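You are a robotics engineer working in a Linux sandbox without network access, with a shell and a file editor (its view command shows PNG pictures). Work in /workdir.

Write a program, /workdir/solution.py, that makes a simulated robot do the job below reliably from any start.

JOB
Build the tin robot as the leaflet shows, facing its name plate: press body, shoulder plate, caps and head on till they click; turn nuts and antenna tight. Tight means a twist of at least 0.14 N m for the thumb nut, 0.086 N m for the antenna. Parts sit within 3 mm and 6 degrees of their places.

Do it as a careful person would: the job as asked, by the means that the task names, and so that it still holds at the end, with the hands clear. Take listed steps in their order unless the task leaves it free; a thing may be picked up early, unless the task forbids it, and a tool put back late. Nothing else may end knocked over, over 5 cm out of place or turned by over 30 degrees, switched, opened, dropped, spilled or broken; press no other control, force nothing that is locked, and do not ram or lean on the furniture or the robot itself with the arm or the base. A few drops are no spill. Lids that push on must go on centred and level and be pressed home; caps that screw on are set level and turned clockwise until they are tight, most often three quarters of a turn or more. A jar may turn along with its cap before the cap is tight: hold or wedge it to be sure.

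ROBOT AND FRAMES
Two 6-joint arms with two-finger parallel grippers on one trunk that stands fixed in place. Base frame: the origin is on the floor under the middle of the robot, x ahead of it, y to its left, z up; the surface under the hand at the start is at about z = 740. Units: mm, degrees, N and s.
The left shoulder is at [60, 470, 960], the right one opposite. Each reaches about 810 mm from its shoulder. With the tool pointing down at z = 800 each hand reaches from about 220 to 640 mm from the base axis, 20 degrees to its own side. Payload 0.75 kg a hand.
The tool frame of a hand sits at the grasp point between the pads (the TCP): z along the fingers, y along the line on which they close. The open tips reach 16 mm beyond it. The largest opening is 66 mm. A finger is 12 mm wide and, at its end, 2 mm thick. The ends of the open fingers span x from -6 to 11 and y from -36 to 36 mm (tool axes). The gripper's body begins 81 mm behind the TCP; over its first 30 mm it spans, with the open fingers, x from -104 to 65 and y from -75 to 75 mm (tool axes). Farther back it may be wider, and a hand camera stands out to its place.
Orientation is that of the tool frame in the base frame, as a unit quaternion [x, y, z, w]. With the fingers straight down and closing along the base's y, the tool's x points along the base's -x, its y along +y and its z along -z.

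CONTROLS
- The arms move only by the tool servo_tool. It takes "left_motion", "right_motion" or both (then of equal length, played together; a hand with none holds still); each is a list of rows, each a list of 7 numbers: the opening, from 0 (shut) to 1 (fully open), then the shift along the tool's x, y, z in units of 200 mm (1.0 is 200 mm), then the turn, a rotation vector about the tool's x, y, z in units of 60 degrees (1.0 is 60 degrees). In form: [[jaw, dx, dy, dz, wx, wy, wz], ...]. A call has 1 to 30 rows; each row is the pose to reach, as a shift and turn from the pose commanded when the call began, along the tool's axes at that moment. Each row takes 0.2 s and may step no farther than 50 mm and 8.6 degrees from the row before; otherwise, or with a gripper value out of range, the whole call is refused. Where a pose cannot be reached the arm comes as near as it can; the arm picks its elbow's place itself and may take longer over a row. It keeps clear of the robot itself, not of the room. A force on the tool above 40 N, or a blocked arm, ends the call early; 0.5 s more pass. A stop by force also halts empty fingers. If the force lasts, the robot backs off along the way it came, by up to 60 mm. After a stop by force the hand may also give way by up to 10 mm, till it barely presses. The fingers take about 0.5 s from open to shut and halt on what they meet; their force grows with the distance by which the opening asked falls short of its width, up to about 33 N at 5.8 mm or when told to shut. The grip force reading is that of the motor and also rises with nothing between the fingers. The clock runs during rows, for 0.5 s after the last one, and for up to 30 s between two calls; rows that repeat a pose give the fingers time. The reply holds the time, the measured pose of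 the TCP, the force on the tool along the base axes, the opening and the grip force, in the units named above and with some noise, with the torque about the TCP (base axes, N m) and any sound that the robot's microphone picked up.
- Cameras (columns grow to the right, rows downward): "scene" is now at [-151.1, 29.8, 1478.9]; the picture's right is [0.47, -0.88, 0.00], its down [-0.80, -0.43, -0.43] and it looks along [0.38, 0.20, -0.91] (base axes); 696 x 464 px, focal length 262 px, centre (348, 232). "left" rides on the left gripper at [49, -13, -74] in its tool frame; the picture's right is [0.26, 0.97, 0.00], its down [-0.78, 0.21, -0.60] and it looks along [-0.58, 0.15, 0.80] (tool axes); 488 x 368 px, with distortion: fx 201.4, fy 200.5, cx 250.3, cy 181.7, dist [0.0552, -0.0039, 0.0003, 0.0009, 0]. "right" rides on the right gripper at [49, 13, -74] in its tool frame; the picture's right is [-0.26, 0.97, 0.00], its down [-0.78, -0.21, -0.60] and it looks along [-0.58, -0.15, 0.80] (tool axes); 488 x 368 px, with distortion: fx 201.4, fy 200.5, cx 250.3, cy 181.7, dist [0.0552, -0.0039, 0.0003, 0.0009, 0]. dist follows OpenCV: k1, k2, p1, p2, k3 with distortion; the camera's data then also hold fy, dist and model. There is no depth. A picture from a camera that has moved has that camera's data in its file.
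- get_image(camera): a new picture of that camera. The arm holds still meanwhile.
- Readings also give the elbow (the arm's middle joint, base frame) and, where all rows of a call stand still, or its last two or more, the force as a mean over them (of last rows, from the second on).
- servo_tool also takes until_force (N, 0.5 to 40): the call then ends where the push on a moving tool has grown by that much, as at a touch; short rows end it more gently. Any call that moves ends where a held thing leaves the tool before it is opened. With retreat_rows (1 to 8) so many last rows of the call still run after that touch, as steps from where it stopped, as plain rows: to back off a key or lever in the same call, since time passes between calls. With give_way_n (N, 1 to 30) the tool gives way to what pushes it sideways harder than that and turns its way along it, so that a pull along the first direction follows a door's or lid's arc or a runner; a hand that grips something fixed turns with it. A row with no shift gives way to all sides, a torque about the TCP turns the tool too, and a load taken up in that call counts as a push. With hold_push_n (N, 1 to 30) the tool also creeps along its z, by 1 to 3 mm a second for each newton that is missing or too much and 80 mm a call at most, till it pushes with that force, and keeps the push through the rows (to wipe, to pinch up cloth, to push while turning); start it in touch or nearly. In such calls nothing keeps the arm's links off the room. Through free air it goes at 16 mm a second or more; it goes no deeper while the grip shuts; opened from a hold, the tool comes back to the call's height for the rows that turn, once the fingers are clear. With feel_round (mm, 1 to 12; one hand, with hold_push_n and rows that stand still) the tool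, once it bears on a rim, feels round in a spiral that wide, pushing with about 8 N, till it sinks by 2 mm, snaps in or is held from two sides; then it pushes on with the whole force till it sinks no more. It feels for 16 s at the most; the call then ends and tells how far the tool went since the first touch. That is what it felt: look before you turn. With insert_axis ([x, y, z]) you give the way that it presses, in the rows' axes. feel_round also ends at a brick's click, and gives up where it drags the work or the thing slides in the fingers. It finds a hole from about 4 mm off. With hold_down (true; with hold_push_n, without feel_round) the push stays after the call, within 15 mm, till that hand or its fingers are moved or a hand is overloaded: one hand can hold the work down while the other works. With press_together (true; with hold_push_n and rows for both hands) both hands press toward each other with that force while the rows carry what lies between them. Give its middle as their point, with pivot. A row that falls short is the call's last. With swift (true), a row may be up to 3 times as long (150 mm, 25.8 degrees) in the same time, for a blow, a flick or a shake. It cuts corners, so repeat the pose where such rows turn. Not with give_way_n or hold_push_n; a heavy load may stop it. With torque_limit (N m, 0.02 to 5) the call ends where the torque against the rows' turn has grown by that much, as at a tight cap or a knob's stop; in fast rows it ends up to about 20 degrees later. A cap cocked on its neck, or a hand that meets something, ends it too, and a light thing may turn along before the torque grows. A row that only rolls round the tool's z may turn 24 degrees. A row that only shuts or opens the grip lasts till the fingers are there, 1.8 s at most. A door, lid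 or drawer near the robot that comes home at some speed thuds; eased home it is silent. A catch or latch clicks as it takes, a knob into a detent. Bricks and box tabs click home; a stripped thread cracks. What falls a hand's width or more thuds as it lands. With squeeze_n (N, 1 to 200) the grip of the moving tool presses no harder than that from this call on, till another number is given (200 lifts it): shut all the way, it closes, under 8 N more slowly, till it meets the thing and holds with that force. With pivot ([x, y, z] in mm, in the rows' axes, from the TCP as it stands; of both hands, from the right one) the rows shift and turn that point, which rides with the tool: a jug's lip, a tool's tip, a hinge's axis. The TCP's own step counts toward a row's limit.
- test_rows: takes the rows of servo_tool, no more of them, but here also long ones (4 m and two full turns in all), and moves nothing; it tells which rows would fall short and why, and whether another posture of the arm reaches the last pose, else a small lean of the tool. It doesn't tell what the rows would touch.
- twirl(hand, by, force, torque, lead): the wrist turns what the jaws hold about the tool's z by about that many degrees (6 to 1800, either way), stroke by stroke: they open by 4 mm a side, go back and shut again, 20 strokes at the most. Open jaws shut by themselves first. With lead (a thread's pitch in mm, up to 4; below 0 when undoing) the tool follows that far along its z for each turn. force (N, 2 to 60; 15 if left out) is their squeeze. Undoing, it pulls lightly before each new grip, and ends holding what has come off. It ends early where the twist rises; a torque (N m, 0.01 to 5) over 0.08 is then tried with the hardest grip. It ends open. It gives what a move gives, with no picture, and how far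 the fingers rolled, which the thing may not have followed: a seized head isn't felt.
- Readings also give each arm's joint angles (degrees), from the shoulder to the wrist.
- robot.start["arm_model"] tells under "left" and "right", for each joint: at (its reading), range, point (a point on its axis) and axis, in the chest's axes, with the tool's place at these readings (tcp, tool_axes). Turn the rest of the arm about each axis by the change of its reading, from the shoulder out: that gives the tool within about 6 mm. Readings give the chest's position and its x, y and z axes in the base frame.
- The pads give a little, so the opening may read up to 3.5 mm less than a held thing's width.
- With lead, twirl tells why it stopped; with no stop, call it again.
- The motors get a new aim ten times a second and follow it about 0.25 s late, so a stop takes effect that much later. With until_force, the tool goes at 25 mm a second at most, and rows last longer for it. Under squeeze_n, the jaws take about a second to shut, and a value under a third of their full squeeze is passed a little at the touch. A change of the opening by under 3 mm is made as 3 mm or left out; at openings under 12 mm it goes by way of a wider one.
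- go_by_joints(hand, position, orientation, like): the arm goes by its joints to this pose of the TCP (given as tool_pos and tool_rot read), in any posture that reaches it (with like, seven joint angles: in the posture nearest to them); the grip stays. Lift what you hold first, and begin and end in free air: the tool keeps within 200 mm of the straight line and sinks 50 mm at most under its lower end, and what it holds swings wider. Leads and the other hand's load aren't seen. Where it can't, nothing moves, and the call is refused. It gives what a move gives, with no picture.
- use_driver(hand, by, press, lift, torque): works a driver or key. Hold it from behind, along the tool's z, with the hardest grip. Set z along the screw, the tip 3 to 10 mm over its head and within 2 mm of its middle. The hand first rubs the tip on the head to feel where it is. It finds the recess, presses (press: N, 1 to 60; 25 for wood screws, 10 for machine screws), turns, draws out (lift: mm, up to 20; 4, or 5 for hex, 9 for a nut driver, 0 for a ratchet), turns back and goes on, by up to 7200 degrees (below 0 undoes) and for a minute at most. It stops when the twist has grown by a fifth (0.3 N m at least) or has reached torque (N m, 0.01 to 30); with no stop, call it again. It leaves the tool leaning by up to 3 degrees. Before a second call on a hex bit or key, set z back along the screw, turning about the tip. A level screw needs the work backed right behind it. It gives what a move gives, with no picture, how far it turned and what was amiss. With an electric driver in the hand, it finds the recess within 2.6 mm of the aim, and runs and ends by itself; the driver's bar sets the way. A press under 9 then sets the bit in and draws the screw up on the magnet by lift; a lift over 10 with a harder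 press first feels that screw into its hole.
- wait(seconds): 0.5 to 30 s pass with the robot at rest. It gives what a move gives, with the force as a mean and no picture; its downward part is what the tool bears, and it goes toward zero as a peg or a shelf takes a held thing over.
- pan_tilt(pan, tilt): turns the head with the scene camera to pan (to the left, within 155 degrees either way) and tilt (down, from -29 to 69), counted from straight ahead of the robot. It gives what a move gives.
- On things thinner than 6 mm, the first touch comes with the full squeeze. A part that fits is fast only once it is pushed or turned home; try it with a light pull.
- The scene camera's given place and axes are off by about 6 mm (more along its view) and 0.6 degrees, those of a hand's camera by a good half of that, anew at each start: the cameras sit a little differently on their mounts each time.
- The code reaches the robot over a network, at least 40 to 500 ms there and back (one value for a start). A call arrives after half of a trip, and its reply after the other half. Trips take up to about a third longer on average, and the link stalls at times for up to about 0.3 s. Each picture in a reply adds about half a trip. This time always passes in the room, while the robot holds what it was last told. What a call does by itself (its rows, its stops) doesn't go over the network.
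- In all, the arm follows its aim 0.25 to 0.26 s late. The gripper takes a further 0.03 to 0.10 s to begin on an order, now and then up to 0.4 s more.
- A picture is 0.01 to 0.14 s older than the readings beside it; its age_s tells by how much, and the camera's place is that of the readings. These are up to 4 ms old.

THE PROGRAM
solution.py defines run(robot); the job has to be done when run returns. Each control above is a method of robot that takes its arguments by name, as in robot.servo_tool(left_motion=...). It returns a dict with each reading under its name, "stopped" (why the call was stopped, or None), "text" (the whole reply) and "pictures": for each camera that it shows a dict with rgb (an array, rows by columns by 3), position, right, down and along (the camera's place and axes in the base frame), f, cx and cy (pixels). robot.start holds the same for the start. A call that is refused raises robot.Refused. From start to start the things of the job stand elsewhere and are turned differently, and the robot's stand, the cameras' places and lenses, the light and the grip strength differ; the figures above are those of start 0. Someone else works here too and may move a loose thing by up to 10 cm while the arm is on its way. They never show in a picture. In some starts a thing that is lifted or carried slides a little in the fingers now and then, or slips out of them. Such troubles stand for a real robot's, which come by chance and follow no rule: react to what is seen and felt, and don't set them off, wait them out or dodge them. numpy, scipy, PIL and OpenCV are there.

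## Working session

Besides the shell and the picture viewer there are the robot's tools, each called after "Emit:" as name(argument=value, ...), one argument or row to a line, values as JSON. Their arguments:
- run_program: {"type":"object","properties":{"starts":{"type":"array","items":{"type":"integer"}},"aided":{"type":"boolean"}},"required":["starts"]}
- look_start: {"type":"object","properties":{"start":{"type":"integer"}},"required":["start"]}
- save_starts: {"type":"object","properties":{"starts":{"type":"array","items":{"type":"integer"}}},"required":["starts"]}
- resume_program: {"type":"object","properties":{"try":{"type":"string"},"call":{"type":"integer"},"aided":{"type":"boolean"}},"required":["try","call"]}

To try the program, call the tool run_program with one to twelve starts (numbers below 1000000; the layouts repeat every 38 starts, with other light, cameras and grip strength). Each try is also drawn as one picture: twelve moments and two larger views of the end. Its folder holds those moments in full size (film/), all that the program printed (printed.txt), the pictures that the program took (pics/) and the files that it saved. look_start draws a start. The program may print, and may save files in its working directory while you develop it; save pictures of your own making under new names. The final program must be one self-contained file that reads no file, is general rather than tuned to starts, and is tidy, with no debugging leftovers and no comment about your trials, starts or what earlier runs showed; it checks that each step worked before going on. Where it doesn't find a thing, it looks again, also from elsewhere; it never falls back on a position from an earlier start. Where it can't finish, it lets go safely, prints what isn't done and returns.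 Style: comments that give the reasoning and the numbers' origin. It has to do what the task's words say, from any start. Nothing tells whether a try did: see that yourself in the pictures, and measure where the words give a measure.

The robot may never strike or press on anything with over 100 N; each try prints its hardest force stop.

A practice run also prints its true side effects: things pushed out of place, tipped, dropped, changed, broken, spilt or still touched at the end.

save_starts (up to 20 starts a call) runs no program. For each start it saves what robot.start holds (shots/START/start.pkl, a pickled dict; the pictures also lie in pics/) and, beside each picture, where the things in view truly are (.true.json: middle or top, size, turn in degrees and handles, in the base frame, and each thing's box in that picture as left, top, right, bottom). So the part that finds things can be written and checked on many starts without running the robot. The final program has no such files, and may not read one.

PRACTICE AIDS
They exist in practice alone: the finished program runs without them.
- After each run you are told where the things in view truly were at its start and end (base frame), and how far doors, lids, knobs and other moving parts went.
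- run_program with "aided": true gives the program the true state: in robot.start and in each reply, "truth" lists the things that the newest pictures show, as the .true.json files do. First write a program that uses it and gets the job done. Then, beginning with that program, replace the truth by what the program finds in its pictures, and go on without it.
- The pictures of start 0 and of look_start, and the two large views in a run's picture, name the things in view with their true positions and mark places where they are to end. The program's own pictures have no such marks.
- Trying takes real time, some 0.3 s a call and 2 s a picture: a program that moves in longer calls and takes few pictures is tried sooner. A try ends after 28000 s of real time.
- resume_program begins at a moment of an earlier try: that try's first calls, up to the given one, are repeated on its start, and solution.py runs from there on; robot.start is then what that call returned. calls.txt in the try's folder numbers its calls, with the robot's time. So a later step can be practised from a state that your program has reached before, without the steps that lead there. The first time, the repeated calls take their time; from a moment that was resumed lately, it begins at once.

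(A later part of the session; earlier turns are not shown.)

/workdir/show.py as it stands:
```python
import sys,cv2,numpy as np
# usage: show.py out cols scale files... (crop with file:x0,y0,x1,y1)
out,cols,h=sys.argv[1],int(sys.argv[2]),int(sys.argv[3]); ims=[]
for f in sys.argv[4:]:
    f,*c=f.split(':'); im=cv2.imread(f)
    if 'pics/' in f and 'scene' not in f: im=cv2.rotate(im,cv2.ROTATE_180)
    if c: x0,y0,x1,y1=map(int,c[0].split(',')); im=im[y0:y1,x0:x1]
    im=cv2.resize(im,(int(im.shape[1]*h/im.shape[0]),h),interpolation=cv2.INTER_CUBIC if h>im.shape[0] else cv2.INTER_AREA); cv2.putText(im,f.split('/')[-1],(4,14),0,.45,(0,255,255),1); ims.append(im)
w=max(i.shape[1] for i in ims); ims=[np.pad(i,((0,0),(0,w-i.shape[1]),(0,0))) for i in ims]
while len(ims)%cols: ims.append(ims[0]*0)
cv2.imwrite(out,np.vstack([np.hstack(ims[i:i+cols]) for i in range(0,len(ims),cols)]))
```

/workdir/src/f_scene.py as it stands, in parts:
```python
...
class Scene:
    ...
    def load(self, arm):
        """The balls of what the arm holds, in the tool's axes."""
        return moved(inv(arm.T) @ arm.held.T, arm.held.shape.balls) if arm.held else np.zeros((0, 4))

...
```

Emit:
run_program(
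  starts=[0,1,2,3,5,6,7,8,9,10,11,12],
  aided=true,
)

```text
start 0: the program ran to its end; ended at 33 s after 34 calls; force stops 0; side effects: none; picture: runs/045_start0/film.png
truly, at the start (base frame, mm): robot stand middle [496.0, 127.0, 790.0], turned 49.0 degrees; robot foot middle [300.0, 320.0, 748.0], turned -51.0 degrees; robot leg middle [343.0, 3.0, 763.0], turned -14.0 degrees; robot foot middle [555.0, 260.0, 748.0], turned -166.0 degrees; robot leg middle [470.0, 261.0, 763.0], turned 135.0 degrees; hip plate middle [373.0, 565.0, 745.0], turned 111.0 degrees; spring motor middle [377.0, 466.0, 757.0], turned 111.0 degrees; chest panel middle [578.0, 450.0, 761.0], turned -87.0 degrees; winding key middle [582.0, 376.0, 763.0], turned -87.0 degrees; robot arm middle [412.0, -134.0, 748.0], turned 71.0 degrees; robot arm middle [283.0, -153.0, 748.0], turned 163.0 degrees; neck ring middle [313.0, -52.0, 745.0], turned -49.0 degrees; crown disc middle [562.0, -118.0, 745.0], turned 82.0 degrees; thumb nut middle [534.0, 606.0, 747.0], turned 100.0 degrees; robot body middle [456.0, 381.0, 768.0], turned 177.0 degrees; shoulder plate middle [337.0, 145.0, 758.0], turned 123.0 degrees
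truly, at the end (base frame, mm): robot stand middle [496.0, 127.0, 790.0], turned 49.0 degrees; robot foot middle [300.0, 320.0, 748.0], turned -51.0 degrees; robot leg middle [343.0, 3.0, 763.0], turned -14.0 degrees; robot foot middle [555.0, 260.0, 748.0], turned -166.0 degrees; robot leg middle [470.0, 261.0, 763.0], turned 135.0 degrees; hip plate middle [373.0, 565.0, 745.0], turned 111.0 degrees; spring motor middle [377.0, 466.0, 757.0], turned 111.0 degrees; chest panel middle [578.0, 450.0, 761.0], turned -87.0 degrees; winding key middle [582.0, 376.0, 763.0], turned -87.0 degrees; robot arm middle [412.0, -134.0, 748.0], turned 71.0 degrees; robot arm middle [283.0, -153.0, 748.0], turned 163.0 degrees; neck ring middle [313.0, -52.0, 745.0], turned -49.0 degrees; crown disc middle [562.0, -118.0, 745.0], turned 82.0 degrees; thumb nut middle [575.0, 559.0, 747.0], turned -66.0 degrees; thumb nut middle [534.0, 606.0, 747.0], turned 100.0 degrees; robot body middle [456.0, 381.0, 768.0], turned 177.0 degrees

start 1: the program ran to its end; ended at 34 s after 34 calls; force stops 0; side effects: none; picture: runs/045_start1/film.png
truly, at the start (base frame, mm): robot stand middle [489.0, 116.0, 790.0], turned -177.0 degrees; robot foot middle [393.0, 305.0, 748.0], turned -141.0 degrees; robot leg middle [586.0, 477.0, 763.0], turned -105.0 degrees; robot foot middle [474.0, 220.0, 748.0], turned 0.0 degrees; robot leg middle [605.0, 87.0, 763.0], turned 138.0 degrees; hip plate middle [367.0, 602.0, 745.0], turned 95.0 degrees; spring motor middle [568.0, 559.0, 757.0], turned -65.0 degrees; chest panel middle [642.0, 342.0, 761.0], turned -81.0 degrees; winding key middle [654.0, 269.0, 763.0], turned -81.0 degrees; robot arm middle [515.0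, -204.0, 748.0], turned 7.0 degrees; robot arm middle [432.0, -275.0, 748.0], turned -129.0 degrees; neck ring middle [302.0, 112.0, 745.0], turned -15.0 degrees; crown disc middle [695.0, -225.0, 745.0], turned -131.0 degrees; thumb nut middle [359.0, 518.0, 747.0], turned 39.0 degrees; thumb nut middle [635.0, 161.0, 747.0], turned 78.0 degrees; robot body middle [392.0, 399.0, 768.0], turned 173.0 degrees
truly, at the end (base frame, mm): robot stand middle [489.0, 116.0, 790.0], turned -177.0 degrees; robot foot middle [393.0, 305.0, 748.0], turned -141.0 degrees; robot leg middle [586.0, 477.0, 763.0], turned -105.0 degrees; robot foot middle [474.0, 220.0, 748.0], turned 0.0 degrees; robot leg middle [605.0, 87.0, 763.0], turned 138.0 degrees; hip plate middle [367.0, 602.0, 745.0], turned 95.0 degrees; spring motor middle [568.0, 559.0, 757.0], turned -65.0 degrees; chest panel middle [642.0, 342.0, 761.0], turned -81.0 degrees; winding key middle [654.0, 269.0, 763.0], turned -81.0 degrees; robot arm middle [515.0, -204.0, 748.0], turned 7.0 degrees; robot arm middle [432.0, -275.0, 748.0], turned -129.0 degrees; neck ring middle [302.0, 112.0, 745.0], turned -15.0 degrees; crown disc middle [695.0, -225.0, 745.0], turned -131.0 degrees; thumb nut middle [359.0, 518.0, 747.0], turned 39.0 degrees; thumb nut middle [635.0, 161.0, 747.0], turned 78.0 degrees; robot body middle [392.0, 399.0, 768.0], turned 173.0 degrees

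start 2: the program ran to its end; ended at 32 s after 24 calls; force stops 0; side effects: none; picture: runs/045_start2/film.png
truly, at the start (base frame, mm): robot stand middle [475.0, 29.0, 790.0], turned -95.0 degrees; robot foot middle [521.0, 264.0, 748.0], turned -156.0 degrees; robot leg middle [671.0, 47.0, 763.0], turned -9.0 degrees; robot foot middle [592.0, 347.0, 748.0], turned -48.0 degrees; robot leg middle [516.0, 180.0, 763.0], turned -92.0 degrees; hip plate middle [430.0, 351.0, 745.0], turned -161.0 degrees; spring motor middle [699.0, 303.0, 757.0], turned 168.0 degrees; chest panel middle [604.0, 251.0, 761.0], turned -82.0 degrees; winding key middle [615.0, 177.0, 763.0], turned -82.0 degrees; robot arm middle [568.0, -372.0, 748.0], turned 58.0 degrees; robot arm middle [396.0, -356.0, 748.0], turned -167.0 degrees; neck ring middle [363.0, 76.0, 745.0], turned -170.0 degrees; crown disc middle [485.0, -180.0, 745.0], turned -145.0 degrees; thumb nut middle [605.0, -55.0, 747.0], turned -95.0 degrees; thumb nut middle [333.0, 11.0, 747.0], turned -154.0 degrees; robot body middle [598.0, 529.0, 768.0], turned 73.0 degrees
truly, at the end (base frame, mm): robot stand middle [475.0, 29.0, 790.0], turned -95.0 degrees; robot foot middle [521.0, 264.0, 748.0], turned -156.0 degrees; robot leg middle [671.0, 47.0, 763.0], turned -9.0 degrees; robot foot middle [592.0, 347.0, 748.0], turned -48.0 degrees; robot leg middle [516.0, 180.0, 763.0], turned -92.0 degrees; hip plate middle [430.0, 351.0, 745.0], turned -161.0 degrees; spring motor middle [699.0, 303.0, 757.0], turned 168.0 degrees; chest panel middle [604.0, 251.0, 761.0], turned -82.0 degrees; winding key middle [615.0, 177.0, 763.0], turned -82.0 degrees; robot arm middle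 [568.0, -372.0, 748.0], turned 58.0 degrees; robot arm middle [396.0, -356.0, 748.0], turned -167.0 degrees; neck ring middle [363.0, 76.0, 745.0], turned -170.0 degrees; crown disc middle [485.0, -180.0, 745.0], turned -145.0 degrees; thumb nut middle [333.0, 11.0, 747.0], turned -154.0 degrees; robot body middle [598.0, 529.0, 768.0], turned 73.0 degrees; shoulder plate middle [361.0, -194.0, 758.0], turned 26.0 degrees

start 3: the program ran to its end; ended at 36 s after 24 calls; force stops 0; side effects: none; picture: runs/045_start3/film.png
truly, at the start (base frame, mm): robot stand middle [559.0, 45.0, 790.0], turned -39.0 degrees; robot foot middle [455.0, -97.0, 748.0], turned 44.0 degrees; robot leg middle [441.0, 79.0, 763.0], turned 130.0 degrees; robot foot middle [338.0, 103.0, 748.0], turned 16.0 degrees; robot leg middle [421.0, 24.0, 763.0], turned 74.0 degrees; hip plate middle [340.0, 282.0, 745.0], turned 147.0 degrees; spring motor middle [444.0, 322.0, 757.0], turned 92.0 degrees; chest panel middle [596.0, 330.0, 761.0], turned -71.0 degrees; winding key middle [620.0, 260.0, 763.0], turned -71.0 degrees; robot arm middle [432.0, -406.0, 748.0], turned 162.0 degrees; robot arm middle [354.0, -268.0, 748.0], turned 71.0 degrees; neck ring middle [615.0, -71.0, 745.0], turned 76.0 degrees; crown disc middle [593.0, -230.0, 745.0], turned -167.0 degrees; thumb nut middle [478.0, 447.0, 747.0], turned 61.0 degrees; thumb nut middle [485.0, 395.0, 747.0], turned 124.0 degrees; robot body middle [470.0, 216.0, 768.0], turned -51.0 degrees
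truly, at the end (base frame, mm): robot stand middle [559.0, 45.0, 790.0], turned -39.0 degrees; robot foot middle [455.0, -97.0, 748.0], turned 44.0 degrees; robot leg middle [441.0, 79.0, 763.0], turned 130.0 degrees; robot foot middle [338.0, 103.0, 748.0], turned 16.0 degrees; robot leg middle [421.0, 24.0, 763.0], turned 74.0 degrees; hip plate middle [340.0, 282.0, 745.0], turned 147.0 degrees; spring motor middle [444.0, 322.0, 757.0], turned 92.0 degrees; chest panel middle [596.0, 330.0, 761.0], turned -71.0 degrees; winding key middle [620.0, 260.0, 763.0], turned -71.0 degrees; robot arm middle [432.0, -406.0, 748.0], turned 162.0 degrees; robot arm middle [354.0, -268.0, 748.0], turned 71.0 degrees; neck ring middle [615.0, -71.0, 745.0], turned 76.0 degrees; crown disc middle [593.0, -230.0, 745.0], turned -167.0 degrees; thumb nut middle [478.0, 447.0, 747.0], turned 61.0 degrees; thumb nut middle [485.0, 395.0, 747.0], turned 124.0 degrees; robot body middle [470.0, 216.0, 768.0], turned -51.0 degrees

start 5: the program ran to its end; ended at 27 s after 24 calls; force stops 0; side effects: none; picture: runs/045_start5/film.png
truly, at the start (base frame, mm): robot stand middle [554.0, -3.0, 790.0], turned -87.0 degrees; robot foot middle [449.0, 143.0, 748.0], turned 31.0 degrees; robot leg middle [277.0, 373.0, 763.0], turned -76.0 degrees; robot foot middle [281.0, 33.0, 748.0], turned -23.0 degrees; robot leg middle [399.0, 252.0, 763.0], turned 23.0 degrees; hip plate middle [561.0, 499.0, 745.0], turned 175.0 degrees; spring motor middle [324.0, 527.0, 757.0], turned -101.0 degrees; chest panel middle [534.0, 355.0, 761.0], turned -57.0 degrees; winding key middle [574.0, 293.0, 763.0], turned -57.0 degrees; robot arm middle [478.0, -164.0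, 748.0], turned 76.0 degrees; robot arm middle [537.0, -374.0, 748.0], turned 86.0 degrees; neck ring middle [301.0, 146.0, 745.0], turned -54.0 degrees; crown disc middle [459.0, -34.0, 745.0], turned 108.0 degrees; thumb nut middle [326.0, 251.0, 747.0], turned -15.0 degrees; thumb nut middle [454.0, 254.0, 747.0], turned 131.0 degrees; robot body middle [397.0, 374.0, 768.0], turned -154.0 degrees
truly, at the end (base frame, mm): robot stand middle [554.0, -3.0, 790.0], turned -87.0 degrees; robot foot middle [449.0, 143.0, 748.0], turned 31.0 degrees; robot leg middle [277.0, 373.0, 763.0], turned -76.0 degrees; robot foot middle [281.0, 33.0, 748.0], turned -23.0 degrees; robot leg middle [399.0, 252.0, 763.0], turned 23.0 degrees; hip plate middle [561.0, 499.0, 745.0], turned 175.0 degrees; spring motor middle [324.0, 527.0, 757.0], turned -101.0 degrees; chest panel middle [534.0, 355.0, 761.0], turned -57.0 degrees; winding key middle [574.0, 293.0, 763.0], turned -57.0 degrees; robot arm middle [478.0, -164.0, 748.0], turned 76.0 degrees; robot arm middle [537.0, -374.0, 748.0], turned 86.0 degrees; neck ring middle [301.0, 146.0, 745.0], turned -54.0 degrees; crown disc middle [459.0, -34.0, 745.0], turned 108.0 degrees; thumb nut middle [326.0, 251.0, 747.0], turned -15.0 degrees; thumb nut middle [454.0, 254.0, 747.0], turned 131.0 degrees; robot body middle [397.0, 374.0, 768.0], turned -154.0 degrees

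start 6: the program ran to its end; ended at 35 s after 24 calls; force stops 0; side effects: none; picture: runs/045_start6/film.png
truly, at the start (base frame, mm): robot stand middle [497.0, 39.0, 790.0], turned -14.0 degrees; robot foot middle [288.0, 76.0, 748.0], turned -140.0 degrees; robot leg middle [481.0, -138.0, 763.0], turned 105.0 degrees; robot foot middle [400.0, 242.0, 748.0], turned -11.0 degrees; robot leg middle [545.0, 145.0, 763.0], turned 8.0 degrees; hip plate middle [317.0, 176.0, 745.0], turned -2.0 degrees; spring motor middle [354.0, 379.0, 757.0], turned 75.0 degrees; chest panel middle [506.0, 322.0, 761.0], turned -91.0 degrees; winding key middle [505.0, 248.0, 763.0], turned -91.0 degrees; robot arm middle [445.0, -400.0, 748.0], turned 38.0 degrees; robot arm middle [306.0, -426.0, 748.0], turned 85.0 degrees; neck ring middle [280.0, -259.0, 745.0], turned -38.0 degrees; crown disc middle [334.0, -250.0, 745.0], turned -85.0 degrees; thumb nut middle [359.0, 317.0, 747.0], turned 159.0 degrees; thumb nut middle [285.0, -80.0, 747.0], turned -19.0 degrees; robot body middle [686.0, 312.0, 768.0], turned 159.0 degrees
truly, at the end (base frame, mm): robot stand middle [497.0, 39.0, 790.0], turned -14.0 degrees; robot foot middle [288.0, 76.0, 748.0], turned -140.0 degrees; robot leg middle [481.0, -138.0, 763.0], turned 105.0 degrees; robot foot middle [400.0, 242.0, 748.0], turned -11.0 degrees; robot leg middle [545.0, 145.0, 763.0], turned 8.0 degrees; hip plate middle [317.0, 176.0, 745.0], turned -2.0 degrees; spring motor middle [354.0, 379.0, 757.0], turned 75.0 degrees; chest panel middle [506.0, 322.0, 761.0], turned -91.0 degrees; winding key middle [505.0, 248.0, 763.0], turned -91.0 degrees; robot arm middle [445.0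, -400.0, 748.0], turned 38.0 degrees; robot arm middle [306.0, -426.0, 748.0], turned 85.0 degrees; neck ring middle [280.0, -259.0, 745.0], turned -38.0 degrees; crown disc middle [334.0, -250.0, 745.0], turned -85.0 degrees; thumb nut middle [359.0, 317.0, 747.0], turned 159.0 degrees; thumb nut middle [285.0, -80.0, 747.0], turned -19.0 degrees; robot body middle [686.0, 312.0, 768.0], turned 159.0 degrees

start 7: the program ran to its end; ended at 25 s after 24 calls; force stops 0; side effects: none; picture: runs/045_start7/film.png
truly, at the start (base frame, mm): robot stand middle [494.0, 29.0, 790.0], turned -95.0 degrees; robot foot middle [645.0, 115.0, 748.0], turned -168.0 degrees; robot leg middle [591.0, 556.0, 763.0], turned 84.0 degrees; robot foot middle [475.0, 275.0, 748.0], turned 143.0 degrees; robot leg middle [306.0, 232.0, 763.0], turned -13.0 degrees; hip plate middle [377.0, 465.0, 745.0], turned 167.0 degrees; spring motor middle [415.0, 152.0, 757.0], turned 80.0 degrees; chest panel middle [646.0, 368.0, 761.0], turned -97.0 degrees; winding key middle [638.0, 295.0, 763.0], turned -97.0 degrees; robot arm middle [618.0, -103.0, 748.0], turned 89.0 degrees; robot arm middle [539.0, -407.0, 748.0], turned 145.0 degrees; neck ring middle [332.0, 22.0, 745.0], turned 103.0 degrees; crown disc middle [499.0, -124.0, 745.0], turned -106.0 degrees; thumb nut middle [625.0, 37.0, 747.0], turned 141.0 degrees; thumb nut middle [502.0, 147.0, 747.0], turned 96.0 degrees; robot body middle [510.0, 410.0, 768.0], turned 3.0 degrees
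truly, at the end (base frame, mm): robot stand middle [494.0, 29.0, 790.0], turned -95.0 degrees; robot foot middle [645.0, 115.0, 748.0], turned -168.0 degrees; robot leg middle [591.0, 556.0, 763.0], turned 84.0 degrees; robot foot middle [475.0, 275.0, 748.0], turned 143.0 degrees; robot leg middle [306.0, 232.0, 763.0], turned -13.0 degrees; hip plate middle [377.0, 465.0, 745.0], turned 167.0 degrees; spring motor middle [415.0, 152.0, 757.0], turned 80.0 degrees; chest panel middle [646.0, 368.0, 761.0], turned -97.0 degrees; winding key middle [638.0, 295.0, 763.0], turned -97.0 degrees; robot arm middle [618.0, -103.0, 748.0], turned 89.0 degrees; robot arm middle [539.0, -407.0, 748.0], turned 145.0 degrees; neck ring middle [332.0, 22.0, 745.0], turned 103.0 degrees; crown disc middle [499.0, -124.0, 745.0], turned -106.0 degrees; thumb nut middle [625.0, 37.0, 747.0], turned 141.0 degrees; thumb nut middle [502.0, 147.0, 747.0], turned 96.0 degrees; robot body middle [510.0, 410.0, 768.0], turned 3.0 degrees

start 8: the program ran to its end; ended at 28 s after 24 calls; force stops 0; side effects: none; picture: runs/045_start8/film.png
truly, at the start (base frame, mm): robot stand middle [440.0, 47.0, 790.0], turned -178.0 degrees; robot foot middle [280.0, 247.0, 748.0], turned 2.0 degrees; robot leg middle [675.0, 343.0, 763.0], turned -72.0 degrees; robot foot middle [304.0, 498.0, 748.0], turned -178.0 degrees; robot leg middle [492.0, 156.0, 763.0], turned -93.0 degrees; hip plate middle [443.0, 355.0, 745.0], turned -169.0 degrees; spring motor middle [363.0, 233.0, 757.0], turned -15.0 degrees; chest panel middle [546.0, 376.0, 761.0], turned -93.0 degrees; winding key middle [543.0, 302.0, 763.0], turned -93.0 degrees; robot arm middle [426.0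, -418.0, 748.0], turned -87.0 degrees; robot arm middle [344.0, -331.0, 748.0], turned 44.0 degrees; neck ring middle [306.0, 98.0, 745.0], turned -3.0 degrees; crown disc middle [418.0, -113.0, 745.0], turned -37.0 degrees; thumb nut middle [725.0, 387.0, 747.0], turned -173.0 degrees; thumb nut middle [598.0, 19.0, 747.0], turned 55.0 degrees; robot body middle [514.0, 499.0, 768.0], turned 151.0 degrees
truly, at the end (base frame, mm): robot stand middle [440.0, 47.0, 790.0], turned -178.0 degrees; robot foot middle [280.0, 247.0, 748.0], turned 2.0 degrees; robot leg middle [675.0, 343.0, 763.0], turned -72.0 degrees; robot foot middle [304.0, 498.0, 748.0], turned -178.0 degrees; robot leg middle [492.0, 156.0, 763.0], turned -93.0 degrees; hip plate middle [443.0, 355.0, 745.0], turned -169.0 degrees; spring motor middle [363.0, 233.0, 757.0], turned -15.0 degrees; chest panel middle [546.0, 376.0, 761.0], turned -93.0 degrees; winding key middle [543.0, 302.0, 763.0], turned -93.0 degrees; robot arm middle [426.0, -418.0, 748.0], turned -87.0 degrees; robot arm middle [344.0, -331.0, 748.0], turned 44.0 degrees; neck ring middle [306.0, 98.0, 745.0], turned -3.0 degrees; crown disc middle [418.0, -113.0, 745.0], turned -37.0 degrees; thumb nut middle [725.0, 387.0, 747.0], turned -173.0 degrees; robot body middle [514.0, 499.0, 768.0], turned 151.0 degrees; shoulder plate middle [298.0, -73.0, 758.0], turned -58.0 degrees

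start 9: the program ran to its end; ended at 27 s after 24 calls; force stops 0; side effects: none; picture: runs/045_start9/film.png
truly, at the start (base frame, mm): robot stand middle [424.0, 59.0, 790.0], turned -26.0 degrees; robot foot middle [448.0, -127.0, 748.0], turned -110.0 degrees; robot leg middle [475.0, 169.0, 763.0], turned 157.0 degrees; robot foot middle [273.0, 198.0, 748.0], turned -159.0 degrees; robot leg middle [420.0, 204.0, 763.0], turned -11.0 degrees; hip plate middle [386.0, 477.0, 745.0], turned 142.0 degrees; spring motor middle [617.0, 343.0, 757.0], turned 35.0 degrees; chest panel middle [548.0, 307.0, 761.0], turned -88.0 degrees; winding key middle [550.0, 233.0, 763.0], turned -88.0 degrees; robot arm middle [431.0, -278.0, 748.0], turned 126.0 degrees; robot arm middle [281.0, -265.0, 748.0], turned -134.0 degrees; neck ring middle [295.0, -419.0, 745.0], turned -125.0 degrees; crown disc middle [514.0, -333.0, 745.0], turned 144.0 degrees; thumb nut middle [597.0, -129.0, 747.0], turned 155.0 degrees; thumb nut middle [482.0, 429.0, 747.0], turned 103.0 degrees; robot body middle [436.0, 315.0, 768.0], turned 24.0 degrees
truly, at the end (base frame, mm): robot stand middle [424.0, 59.0, 790.0], turned -26.0 degrees; robot foot middle [448.0, -127.0, 748.0], turned -110.0 degrees; robot leg middle [475.0, 169.0, 763.0], turned 157.0 degrees; robot foot middle [273.0, 198.0, 748.0], turned -159.0 degrees; robot leg middle [420.0, 204.0, 763.0], turned -11.0 degrees; hip plate middle [386.0, 477.0, 745.0], turned 142.0 degrees; spring motor middle [617.0, 343.0, 757.0], turned 35.0 degrees; chest panel middle [548.0, 307.0, 761.0], turned -88.0 degrees; winding key middle [550.0, 233.0, 763.0], turned -88.0 degrees; robot arm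 middle [431.0, -278.0, 748.0], turned 126.0 degrees; robot arm middle [281.0, -265.0, 748.0], turned -134.0 degrees; neck ring middle [295.0, -419.0, 745.0], turned -125.0 degrees; crown disc middle [514.0, -333.0, 745.0], turned 144.0 degrees; thumb nut middle [597.0, -129.0, 747.0], turned 155.0 degrees; thumb nut middle [482.0, 429.0, 747.0], turned 103.0 degrees; robot body middle [436.0, 315.0, 768.0], turned 24.0 degrees

start 10: the program ran to its end; ended at 30 s after 24 calls; force stops 0; side effects: none; picture: runs/045_start10/film.png
truly, at the start (base frame, mm): robot stand middle [459.0, -52.0, 790.0], turned -91.0 degrees; robot foot middle [268.0, -74.0, 748.0], turned -170.0 degrees; robot leg middle [341.0, -223.0, 763.0], turned -147.0 degrees; robot foot middle [341.0, -29.0, 748.0], turned -137.0 degrees; robot leg middle [278.0, 341.0, 763.0], turned -67.0 degrees; hip plate middle [372.0, 140.0, 745.0], turned 125.0 degrees; spring motor middle [326.0, 414.0, 757.0], turned -7.0 degrees; chest panel middle [575.0, 269.0, 761.0], turned -97.0 degrees; winding key middle [566.0, 196.0, 763.0], turned -97.0 degrees; robot arm middle [567.0, -251.0, 748.0], turned -105.0 degrees; robot arm middle [425.0, -550.0, 748.0], turned -52.0 degrees; neck ring middle [498.0, 112.0, 745.0], turned -174.0 degrees; crown disc middle [571.0, -170.0, 745.0], turned -11.0 degrees; thumb nut middle [639.0, 374.0, 747.0], turned -89.0 degrees; thumb nut middle [342.0, 272.0, 747.0], turned 68.0 degrees; robot body middle [444.0, 275.0, 768.0], turned -140.0 degrees
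truly, at the end (base frame, mm): robot stand middle [459.0, -52.0, 790.0], turned -91.0 degrees; robot foot middle [268.0, -74.0, 748.0], turned -170.0 degrees; robot leg middle [341.0, -223.0, 763.0], turned -147.0 degrees; robot foot middle [341.0, -29.0, 748.0], turned -137.0 degrees; robot leg middle [278.0, 341.0, 763.0], turned -67.0 degrees; hip plate middle [372.0, 140.0, 745.0], turned 125.0 degrees; spring motor middle [326.0, 414.0, 757.0], turned -7.0 degrees; chest panel middle [575.0, 269.0, 761.0], turned -97.0 degrees; winding key middle [566.0, 196.0, 763.0], turned -97.0 degrees; robot arm middle [567.0, -251.0, 748.0], turned -105.0 degrees; robot arm middle [425.0, -550.0, 748.0], turned -52.0 degrees; neck ring middle [498.0, 112.0, 745.0], turned -174.0 degrees; crown disc middle [571.0, -170.0, 745.0], turned -11.0 degrees; thumb nut middle [639.0, 374.0, 747.0], turned -89.0 degrees; thumb nut middle [342.0, 272.0, 747.0], turned 68.0 degrees; robot body middle [444.0, 275.0, 768.0], turned -140.0 degrees

start 11: the program ran to its end; ended at 26 s after 24 calls; force stops 0; side effects: none; picture: runs/045_start11/film.png
truly, at the start (base frame, mm): robot stand middle [514.0, 200.0, 790.0], turned -90.0 degrees; robot foot middle [384.0, 297.0, 748.0], turned 74.0 degrees; robot leg middle [411.0, 233.0, 763.0], turned 122.0 degrees; robot foot middle [355.0, 452.0, 748.0], turned 134.0 degrees; robot leg middle [309.0, 303.0, 763.0], turned -78.0 degrees; hip plate middle [475.0, 398.0, 745.0], turned -58.0 degrees; spring motor middle [602.0, 591.0, 757.0], turned 166.0 degrees; chest panel middle [591.0, 460.0, 761.0], turned -75.0 degrees; winding key middle [610.0, 389.0, 763.0], turned -75.0 degrees; robot arm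 middle [448.0, -81.0, 748.0], turned -54.0 degrees; robot arm middle [325.0, -236.0, 748.0], turned 12.0 degrees; neck ring middle [551.0, -39.0, 745.0], turned -140.0 degrees; crown disc middle [435.0, -249.0, 745.0], turned 138.0 degrees; thumb nut middle [626.0, 251.0, 747.0], turned -170.0 degrees; thumb nut middle [638.0, 187.0, 747.0], turned -12.0 degrees; robot body middle [474.0, 602.0, 768.0], turned -135.0 degrees
truly, at the end (base frame, mm): robot stand middle [514.0, 200.0, 790.0], turned -90.0 degrees; robot foot middle [384.0, 297.0, 748.0], turned 74.0 degrees; robot leg middle [411.0, 233.0, 763.0], turned 122.0 degrees; robot foot middle [355.0, 452.0, 748.0], turned 134.0 degrees; robot leg middle [309.0, 303.0, 763.0], turned -78.0 degrees; hip plate middle [475.0, 398.0, 745.0], turned -58.0 degrees; spring motor middle [602.0, 591.0, 757.0], turned 166.0 degrees; chest panel middle [591.0, 460.0, 761.0], turned -75.0 degrees; winding key middle [610.0, 389.0, 763.0], turned -75.0 degrees; robot arm middle [448.0, -81.0, 748.0], turned -54.0 degrees; robot arm middle [325.0, -236.0, 748.0], turned 12.0 degrees; neck ring middle [551.0, -39.0, 745.0], turned -140.0 degrees; crown disc middle [435.0, -249.0, 745.0], turned 138.0 degrees; thumb nut middle [626.0, 251.0, 747.0], turned -170.0 degrees; thumb nut middle [638.0, 187.0, 747.0], turned -12.0 degrees; robot body middle [474.0, 602.0, 768.0], turned -135.0 degrees

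start 12: the program ran to its end; ended at 28 s after 24 calls; force stops 0; side effects: none; picture: runs/045_start12/film.png
truly, at the start (base frame, mm): robot stand middle [420.0, -56.0, 790.0], turned -55.0 degrees; robot foot middle [580.0, 170.0, 748.0], turned -20.0 degrees; robot leg middle [636.0, 473.0, 763.0], turned 151.0 degrees; robot foot middle [342.0, 334.0, 748.0], turned -8.0 degrees; robot leg middle [603.0, 69.0, 763.0], turned 25.0 degrees; hip plate middle [414.0, 322.0, 745.0], turned -82.0 degrees; spring motor middle [325.0, 459.0, 757.0], turned -171.0 degrees; chest panel middle [602.0, 336.0, 761.0], turned -81.0 degrees; winding key middle [614.0, 263.0, 763.0], turned -81.0 degrees; robot arm middle [611.0, -18.0, 748.0], turned -166.0 degrees; robot arm middle [681.0, -219.0, 748.0], turned 136.0 degrees; neck ring middle [509.0, -265.0, 745.0], turned -66.0 degrees; crown disc middle [505.0, 156.0, 745.0], turned 159.0 degrees; thumb nut middle [618.0, 575.0, 747.0], turned -48.0 degrees; thumb nut middle [511.0, 80.0, 747.0], turned 173.0 degrees; robot body middle [333.0, 554.0, 768.0], turned -151.0 degrees
truly, at the end (base frame, mm): robot stand middle [420.0, -56.0, 790.0], turned -55.0 degrees; robot foot middle [580.0, 170.0, 748.0], turned -20.0 degrees; robot leg middle [636.0, 473.0, 763.0], turned 151.0 degrees; robot foot middle [342.0, 334.0, 748.0], turned -8.0 degrees; robot leg middle [603.0, 69.0, 763.0], turned 25.0 degrees; hip plate middle [414.0, 322.0, 745.0], turned -82.0 degrees; spring motor middle [325.0, 459.0, 757.0], turned -171.0 degrees; chest panel middle [602.0, 336.0, 761.0], turned -81.0 degrees; winding key middle [614.0, 263.0, 763.0], turned -81.0 degrees; robot arm middle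 [611.0, -18.0, 748.0], turned -166.0 degrees; robot arm middle [681.0, -219.0, 748.0], turned 136.0 degrees; neck ring middle [509.0, -265.0, 745.0], turned -66.0 degrees; crown disc middle [505.0, 156.0, 745.0], turned 159.0 degrees; thumb nut middle [618.0, 575.0, 747.0], turned -48.0 degrees; thumb nut middle [511.0, 80.0, 747.0], turned 173.0 degrees; robot body middle [333.0, 554.0, 768.0], turned -151.0 degrees
```

```bash
cd /workdir; ls runs | tail -13; for d in $(ls -d runs/* | tail -12); do stat -c '%w %y' $d/log.txt; done; cat runs/045_start0/out.txt | cut -c1-500
```

```text
044_start4
045_start0
045_start1
045_start10
045_start11
045_start12
045_start2
045_start3
045_start5
045_start6
045_start7
045_start8
045_start9
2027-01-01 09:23:39.568051669 +0000 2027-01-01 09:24:26.296053377 +0000
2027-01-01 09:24:17.528053057 +0000 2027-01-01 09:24:55.416054441 +0000
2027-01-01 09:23:42.040051759 +0000 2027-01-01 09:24:21.377372713 +0000
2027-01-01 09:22:57.484050131 +0000 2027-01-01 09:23:30.944051354 +0000
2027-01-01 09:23:06.132050447 +0000 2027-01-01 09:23:41.644051745 +0000
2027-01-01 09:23:05.944050440 +0000 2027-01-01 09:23:46.504051923 +0000
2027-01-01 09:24:06.632052658 +0000 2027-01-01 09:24:45.837457675 +0000
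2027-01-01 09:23:39.624051671 +0000 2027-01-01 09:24:18.676053099 +0000
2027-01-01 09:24:07.004052672 +0000 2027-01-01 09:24:46.261785090 +0000
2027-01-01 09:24:07.044052673 +0000 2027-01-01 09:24:40.181431942 +0000
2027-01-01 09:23:06.036050444 +0000 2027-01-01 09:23:41.210223527 +0000
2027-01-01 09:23:30.988051356 +0000 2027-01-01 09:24:07.816052702 +0000
6 left 300 150 [53.13  8.63 90.57 -0.   80.8  53.13]
8 left 480 180 [35.99 26.07 64.98 -3.53 81.76 26.28]
10 left 520 480 [-1.33 14.88 82.17  0.19 74.95 -1.36]
12 left 300 520 [-11.77 -20.31 122.3    0.    78.01 -11.77]
15 right 300 150 [53.13  8.62 90.6  -0.   80.78 53.13]
17 right 480 180 [35.99 26.06 65.02 -3.53 81.74 26.28]
19 right 520 480 [-1.33 14.88 82.2   0.19 74.93 -1.36]
21 right 300 520 [-11.77 -20.31 122.32   0.    78.   -11.77]
25   >> test_rows left hand would fall short: row 14, 15, 16, 17, 18, 19, 20, 21, 22, 23, 24, 25, 26, 27, 28, 29 (row 14: the arm would meet the robot's body; short by 13.0 mm and 0.0 degrees; no clear posture reaches the last pose from here)
25 down 60 150 left hand would fall short: row 14, 15, 16, 17, 18, 19, 20, 21, 22, 23, 24, 25, 26, 27, 28, 29 (row 14: the arm would meet the robot's body; short by 13.0 mm and 0.0 degrees; no clear posture reaches the last pose from here)
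26   >> test_rows left hand would fall short: row 14, 15, 16, 17, 18, 19, 20, 21, 22, 23, 24, 25, 26, 27, 28, 29 (row 14: the arm would meet the robot's body; short by 13.0 mm and 0.0 degrees; no clear posture reaches the last pose from here)
26 down 150 100 left hand would fall short: row 14, 15, 16, 17, 18, 19, 20, 21, 22, 23, 24, 25, 26, 27, 28, 29 (row 14: the arm would meet the robot's body; short by 13.0 mm and 0.0 degrees; no clear posture reaches the last pose from here)
27   >> test_rows left hand would fall short: row 14, 15, 16, 17, 18, 19, 20, 21, 22, 23, 24, 25, 26, 27, 28, 29 (row 14: the arm would meet the robot's body; short by 13.0 mm and 0.0 degrees; no clear posture reaches the last pose from here; it does with the tool turned by [0.0, 30.0, 0.0] degrees about the base axes)
27 down 200 100 left hand would fall short: row 14, 15, 16, 17, 18, 19, 20, 21, 22, 23, 24, 25, 26, 27, 28, 29 (row 14: the arm would meet the robot's body; short by 13.0 mm and 0.0 degrees; no clear posture reaches the last pose from here; it does with the tool turned by [0.0, 30.0, 0.0] degrees about the base axes)
28   >> test_rows left hand would fall short: row 19, 20, 21, 22, 23, 24, 25, 26, 27, 28, 29 (row 19: the arm would meet the robot's body; short by 11.0 mm and 0.0 degrees; no clear posture reaches the last pose from here; it does with the tool turned by [-11.0, 11.0, 0.0] degrees about the base axes)
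28 down 230 100 left hand would fall short: row 19, 20, 21, 22, 23, 24, 25, 26, 27, 28, 29 (row 19: the arm would meet the robot's body; short by 11.0 mm and 0.0 degrees; no clear posture reaches the last pose from here; it does with the tool turned by [-11.0, 11.0, 0.0] degrees about the base axes)
29   >> test_rows left hand would fall short: row 17, 18, 19, 20, 21, 22, 23, 24, 25, 26, 27, 28, 29, 30 (row 17: the arm would meet the robot's body; short by 6.0 mm and 0.0 degrees; no clear posture reaches the last pose from here)
29 in 0 760 left hand would fall short: row 17, 18, 19, 20, 21, 22, 23, 24, 25, 26, 27, 28, 29, 30 (row 17: the arm would meet the robot's body; short by 6.0 mm and 0.0 degrees; no clear posture reaches the last pose from here)
30   >> test_rows left hand would fall short: row 21, 22, 23, 24, 25, 26, 27, 28, 29, 30 (row 21: the arm would meet the robot's body; short by 6.0 mm and 0.0 degrees; no clear posture reaches the last pose from here)
30 in 0 800 left hand would fall short: row 21, 22, 23, 24, 25, 26, 27, 28, 29, 30 (row 21: the arm would meet the robot's body; short by 6.0 mm and 0.0 degrees; no clear posture reaches the last pose from here)
31   >> test_rows left hand would fall short: row 15, 16, 17, 18, 19, 20, 21, 22, 23, 24, 25, 26, 27, 28, 29, 30 (row 15: the arm would meet the robot's body; short by 4.0 mm and 0.0 degrees; no clear posture reaches the last pose from here)
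31 in -90 760 left hand would fall short: row 15, 16, 17, 18, 19, 20, 21, 22, 23, 24, 25, 26, 27, 28, 29, 30 (row 15: the arm would meet the robot's body; short by 4.0 mm and 0.0 degrees; no clear posture reaches the last pose from here)
32   >> test_rows left hand would fall short: row 17, 18, 19, 20, 21, 22, 23, 24, 25, 26, 27, 28, 29, 30 (row 17: the arm would meet the robot's body; short by 5.0 mm and 0.0 degrees; no clear posture reaches the last pose from here)
32 in -90 800 left hand would fall short: row 17, 18, 19, 20, 21, 22, 23, 24, 25, 26, 27, 28, 29, 30 (row 17: the arm would meet the robot's body; short by 5.0 mm and 0.0 degrees; no clear posture reaches the last pose from here)
33   >> test_rows left hand would fall short: row 20, 21, 22, 23, 24, 25, 26, 27, 28, 29, 30 (row 20: the arm would meet the robot's body; short by 5.0 mm and 0.0 degrees; no clear posture reaches the last pose from here)
33 in 180 760 left hand would fall short: row 20, 21, 22, 23, 24, 25, 26, 27, 28, 29, 30 (row 20: the arm would meet the robot's body; short by 5.0 mm and 0.0 degrees; no clear posture reaches the last pose from here)
34   >> test_rows left hand would fall short: row 21, 22, 23, 24, 25, 26, 27, 28, 29, 30 (row 21: the arm would meet the robot's body; short by 9.0 mm and 0.0 degrees; no clear posture reaches the last pose from here)
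34 in 180 800 left hand would fall short: row 21, 22, 23, 24, 25, 26, 27, 28, 29, 30 (row 21: the arm would meet the robot's body; short by 9.0 mm and 0.0 degrees; no clear posture reaches the last pose from here)
```

```bash
cd /workdir && ls runs/045_start3/pics | head -30; python show.py v/a.png 3 400 $(ls runs/045_start3/pics/*.png | tail -9)
```

```text
000_left.json
000_left.png
000_right.json
000_right.png
000_scene.json
000_scene.png
007_scene.json
007_scene.png
009_left.json
009_left.png
012_left.json
012_left.png
014_left.json
014_left.png
017_left.json
017_left.png
020_right.json
020_right.png
023_right.json
023_right.png
026_right.json
026_right.png
028_right.json
028_right.png
```

View /workdir/v/a.png

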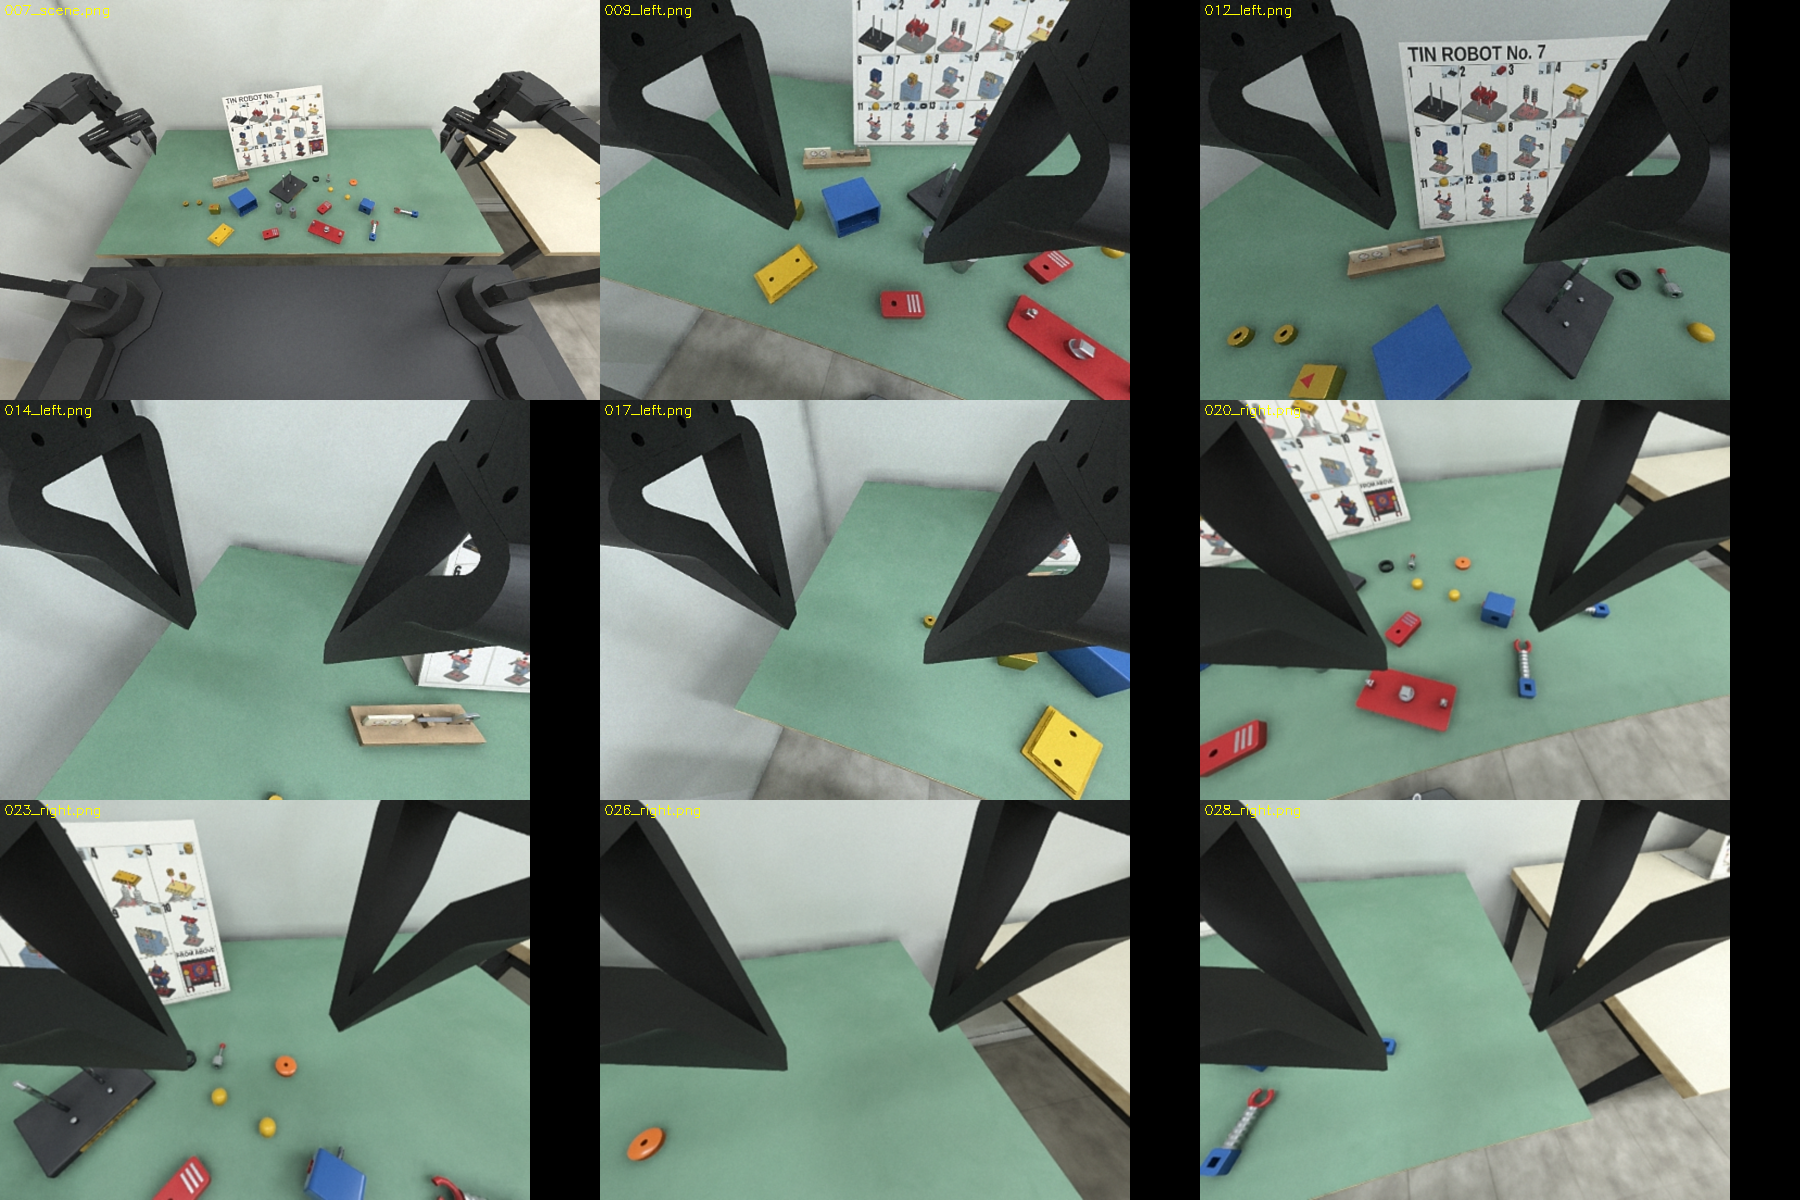

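```bash
cd /workdir && ls runs/040_start4/*.jpg runs/041_start4/*.jpg | tr '\n' ' '; python - <<'EOF'
import pickle,glob
for s in [0,1,2,3,5,6,7,8,9,10,11,12]:
    st,d=pickle.load(open('runs/045_start%d/survey.pkl'%s,'rb')); T={}
    for side,last,img,truth in d:
        for t in truth:
            if t['name'] in('robot head','antenna','robot body','shoulder cap') or t['name'] not in ('robot stand','robot foot','robot leg','hip plate','spring motor','chest panel','winding key','robot arm','neck ring','crown disc','thumb nut','shoulder plate'): T[(t['name'],tuple(t.get('centre',[])))]=(t.get('tilt'))
    print(s,[(k[0],v) for k,v in T.items()])
print([t for t in truth])
EOF
```

```text
runs/040_start4/ov_0706l.jpg runs/040_start4/ov_0710l.jpg runs/040_start4/ov_0710r.jpg runs/040_start4/ov_0715l.jpg runs/040_start4/ov_0715r.jpg runs/040_start4/ov_0722l.jpg runs/040_start4/ov_0722r.jpg runs/040_start4/ov_0726l.jpg runs/040_start4/ov_0730l.jpg runs/040_start4/ov_0732l.jpg runs/040_start4/ov_0738l.jpg runs/040_start4/ov_0742l.jpg runs/041_start4/ov_0744l.jpg runs/041_start4/ov_0748l.jpg runs/041_start4/ov_0748r.jpg runs/041_start4/ov_0755l.jpg runs/041_start4/ov_0755r.jpg runs/041_start4/ov_0759l.jpg runs/041_start4/ov_0759r.jpg runs/041_start4/ov_0764r.jpg runs/041_start4/ov_0766r.jpg 0 [('robot body', 90)]
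1 [('robot body', 90)]
2 [('robot body', 90)]
3 [('robot body', 90)]
5 [('robot body', 90)]
6 [('robot body', 90)]
7 [('robot body', 90)]
8 [('robot body', 90)]
9 [('robot body', 90)]
10 [('robot body', 90)]
11 [('robot body', 90)]
12 [('robot body', 90)]
[{'name': 'robot stand', 'centre': [420.0, -56.0, 790.0], 'size': [130.0, 100.0, 100.0], 'yaw': -55.0, 'tilt': 0, 'foot_top_z': [740.0, 840.0]}, {'name': 'robot foot', 'centre': [580.0, 170.0, 748.0], 'size': [32.0, 57.0, 16.0], 'yaw': -20.0, 'tilt': 0, 'foot_top_z': [740.0, 756.0]}, {'name': 'robot leg', 'centre': [636.0, 473.0, 763.0], 'size': [24.0, 24.0, 46.0], 'yaw': 151.0, 'tilt': 0, 'foot_top_z': [740.0, 786.0]}, {'name': 'robot foot', 'centre': [342.0, 334.0, 748.0], 'size': [32.0, 57.0, 16.0], 'yaw': -8.0, 'tilt': 0, 'foot_top_z': [740.0, 756.0]}, {'name': 'robot leg', 'centre': [603.0, 69.0, 763.0], 'size': [24.0, 24.0, 46.0], 'yaw': 25.0, 'tilt': 0, 'foot_top_z': [740.0, 786.0]}, {'name': 'hip plate', 'centre': [414.0, 322.0, 745.0], 'size': [80.0, 56.0, 11.0], 'yaw': -82.0, 'tilt': 0, 'foot_top_z': [740.0, 751.0]}, {'name': 'spring motor', 'centre': [325.0, 459.0, 757.0], 'size': [36.0, 26.0, 34.0], 'yaw': -171.0, 'tilt': 0, 'foot_top_z': [740.0, 774.0]}, {'name': 'chest panel', 'centre': [602.0, 336.0, 761.0], 'size': [56.0, 4.0, 35.0], 'yaw': -81.0, 'tilt': 0, 'foot_top_z': [744.0, 779.0]}, {'name': 'winding key', 'centre': [614.0, 263.0, 763.0], 'size': [68.0, 4.0, 38.0], 'yaw': -81.0, 'tilt': 0, 'foot_top_z': [744.0, 782.0]}, {'name': 'robot arm', 'centre': [611.0, -18.0, 748.0], 'size': [33.0, 89.0, 16.0], 'yaw': -166.0, 'tilt': 0, 'foot_top_z': [740.0, 756.0]}, {'name': 'robot arm', 'centre': [681.0, -219.0, 748.0], 'size': [33.0, 89.0, 16.0], 'yaw': 136.0, 'tilt': 0, 'foot_top_z': [740.0, 756.0]}, {'name':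 'neck ring', 'centre': [509.0, -265.0, 745.0], 'size': [30.0, 30.0, 10.0], 'yaw': -66.0, 'tilt': 0, 'foot_top_z': [740.0, 750.0]}, {'name': 'crown disc', 'centre': [505.0, 156.0, 745.0], 'size': [32.0, 30.0, 10.0], 'yaw': 159.0, 'tilt': 0, 'foot_top_z': [740.0, 750.0]}, {'name': 'thumb nut', 'centre': [618.0, 575.0, 747.0], 'size': [20.0, 20.0, 14.0], 'yaw': -48.0, 'tilt': 0, 'foot_top_z': [740.0, 754.0]}, {'name': 'thumb nut', 'centre': [511.0, 80.0, 747.0], 'size': [20.0, 20.0, 14.0], 'yaw': 173.0, 'tilt': 0, 'foot_top_z': [740.0, 754.0]}, {'name': 'robot body', 'centre': [333.0, 554.0, 768.0], 'size': [80.0, 56.0, 72.0], 'yaw': -151.0, 'tilt': 90, 'foot_top_z': [740.0, 796.0]}]
```

```bash
cd /workdir && python show.py v/a.png 3 420 runs/040_start4/ov_0706l.jpg runs/040_start4/ov_0710r.jpg runs/040_start4/ov_0726l.jpg runs/041_start4/ov_0748r.jpg runs/041_start4/ov_0759l.jpg runs/041_start4/ov_0759r.jpg
```

```text
(no output)
```

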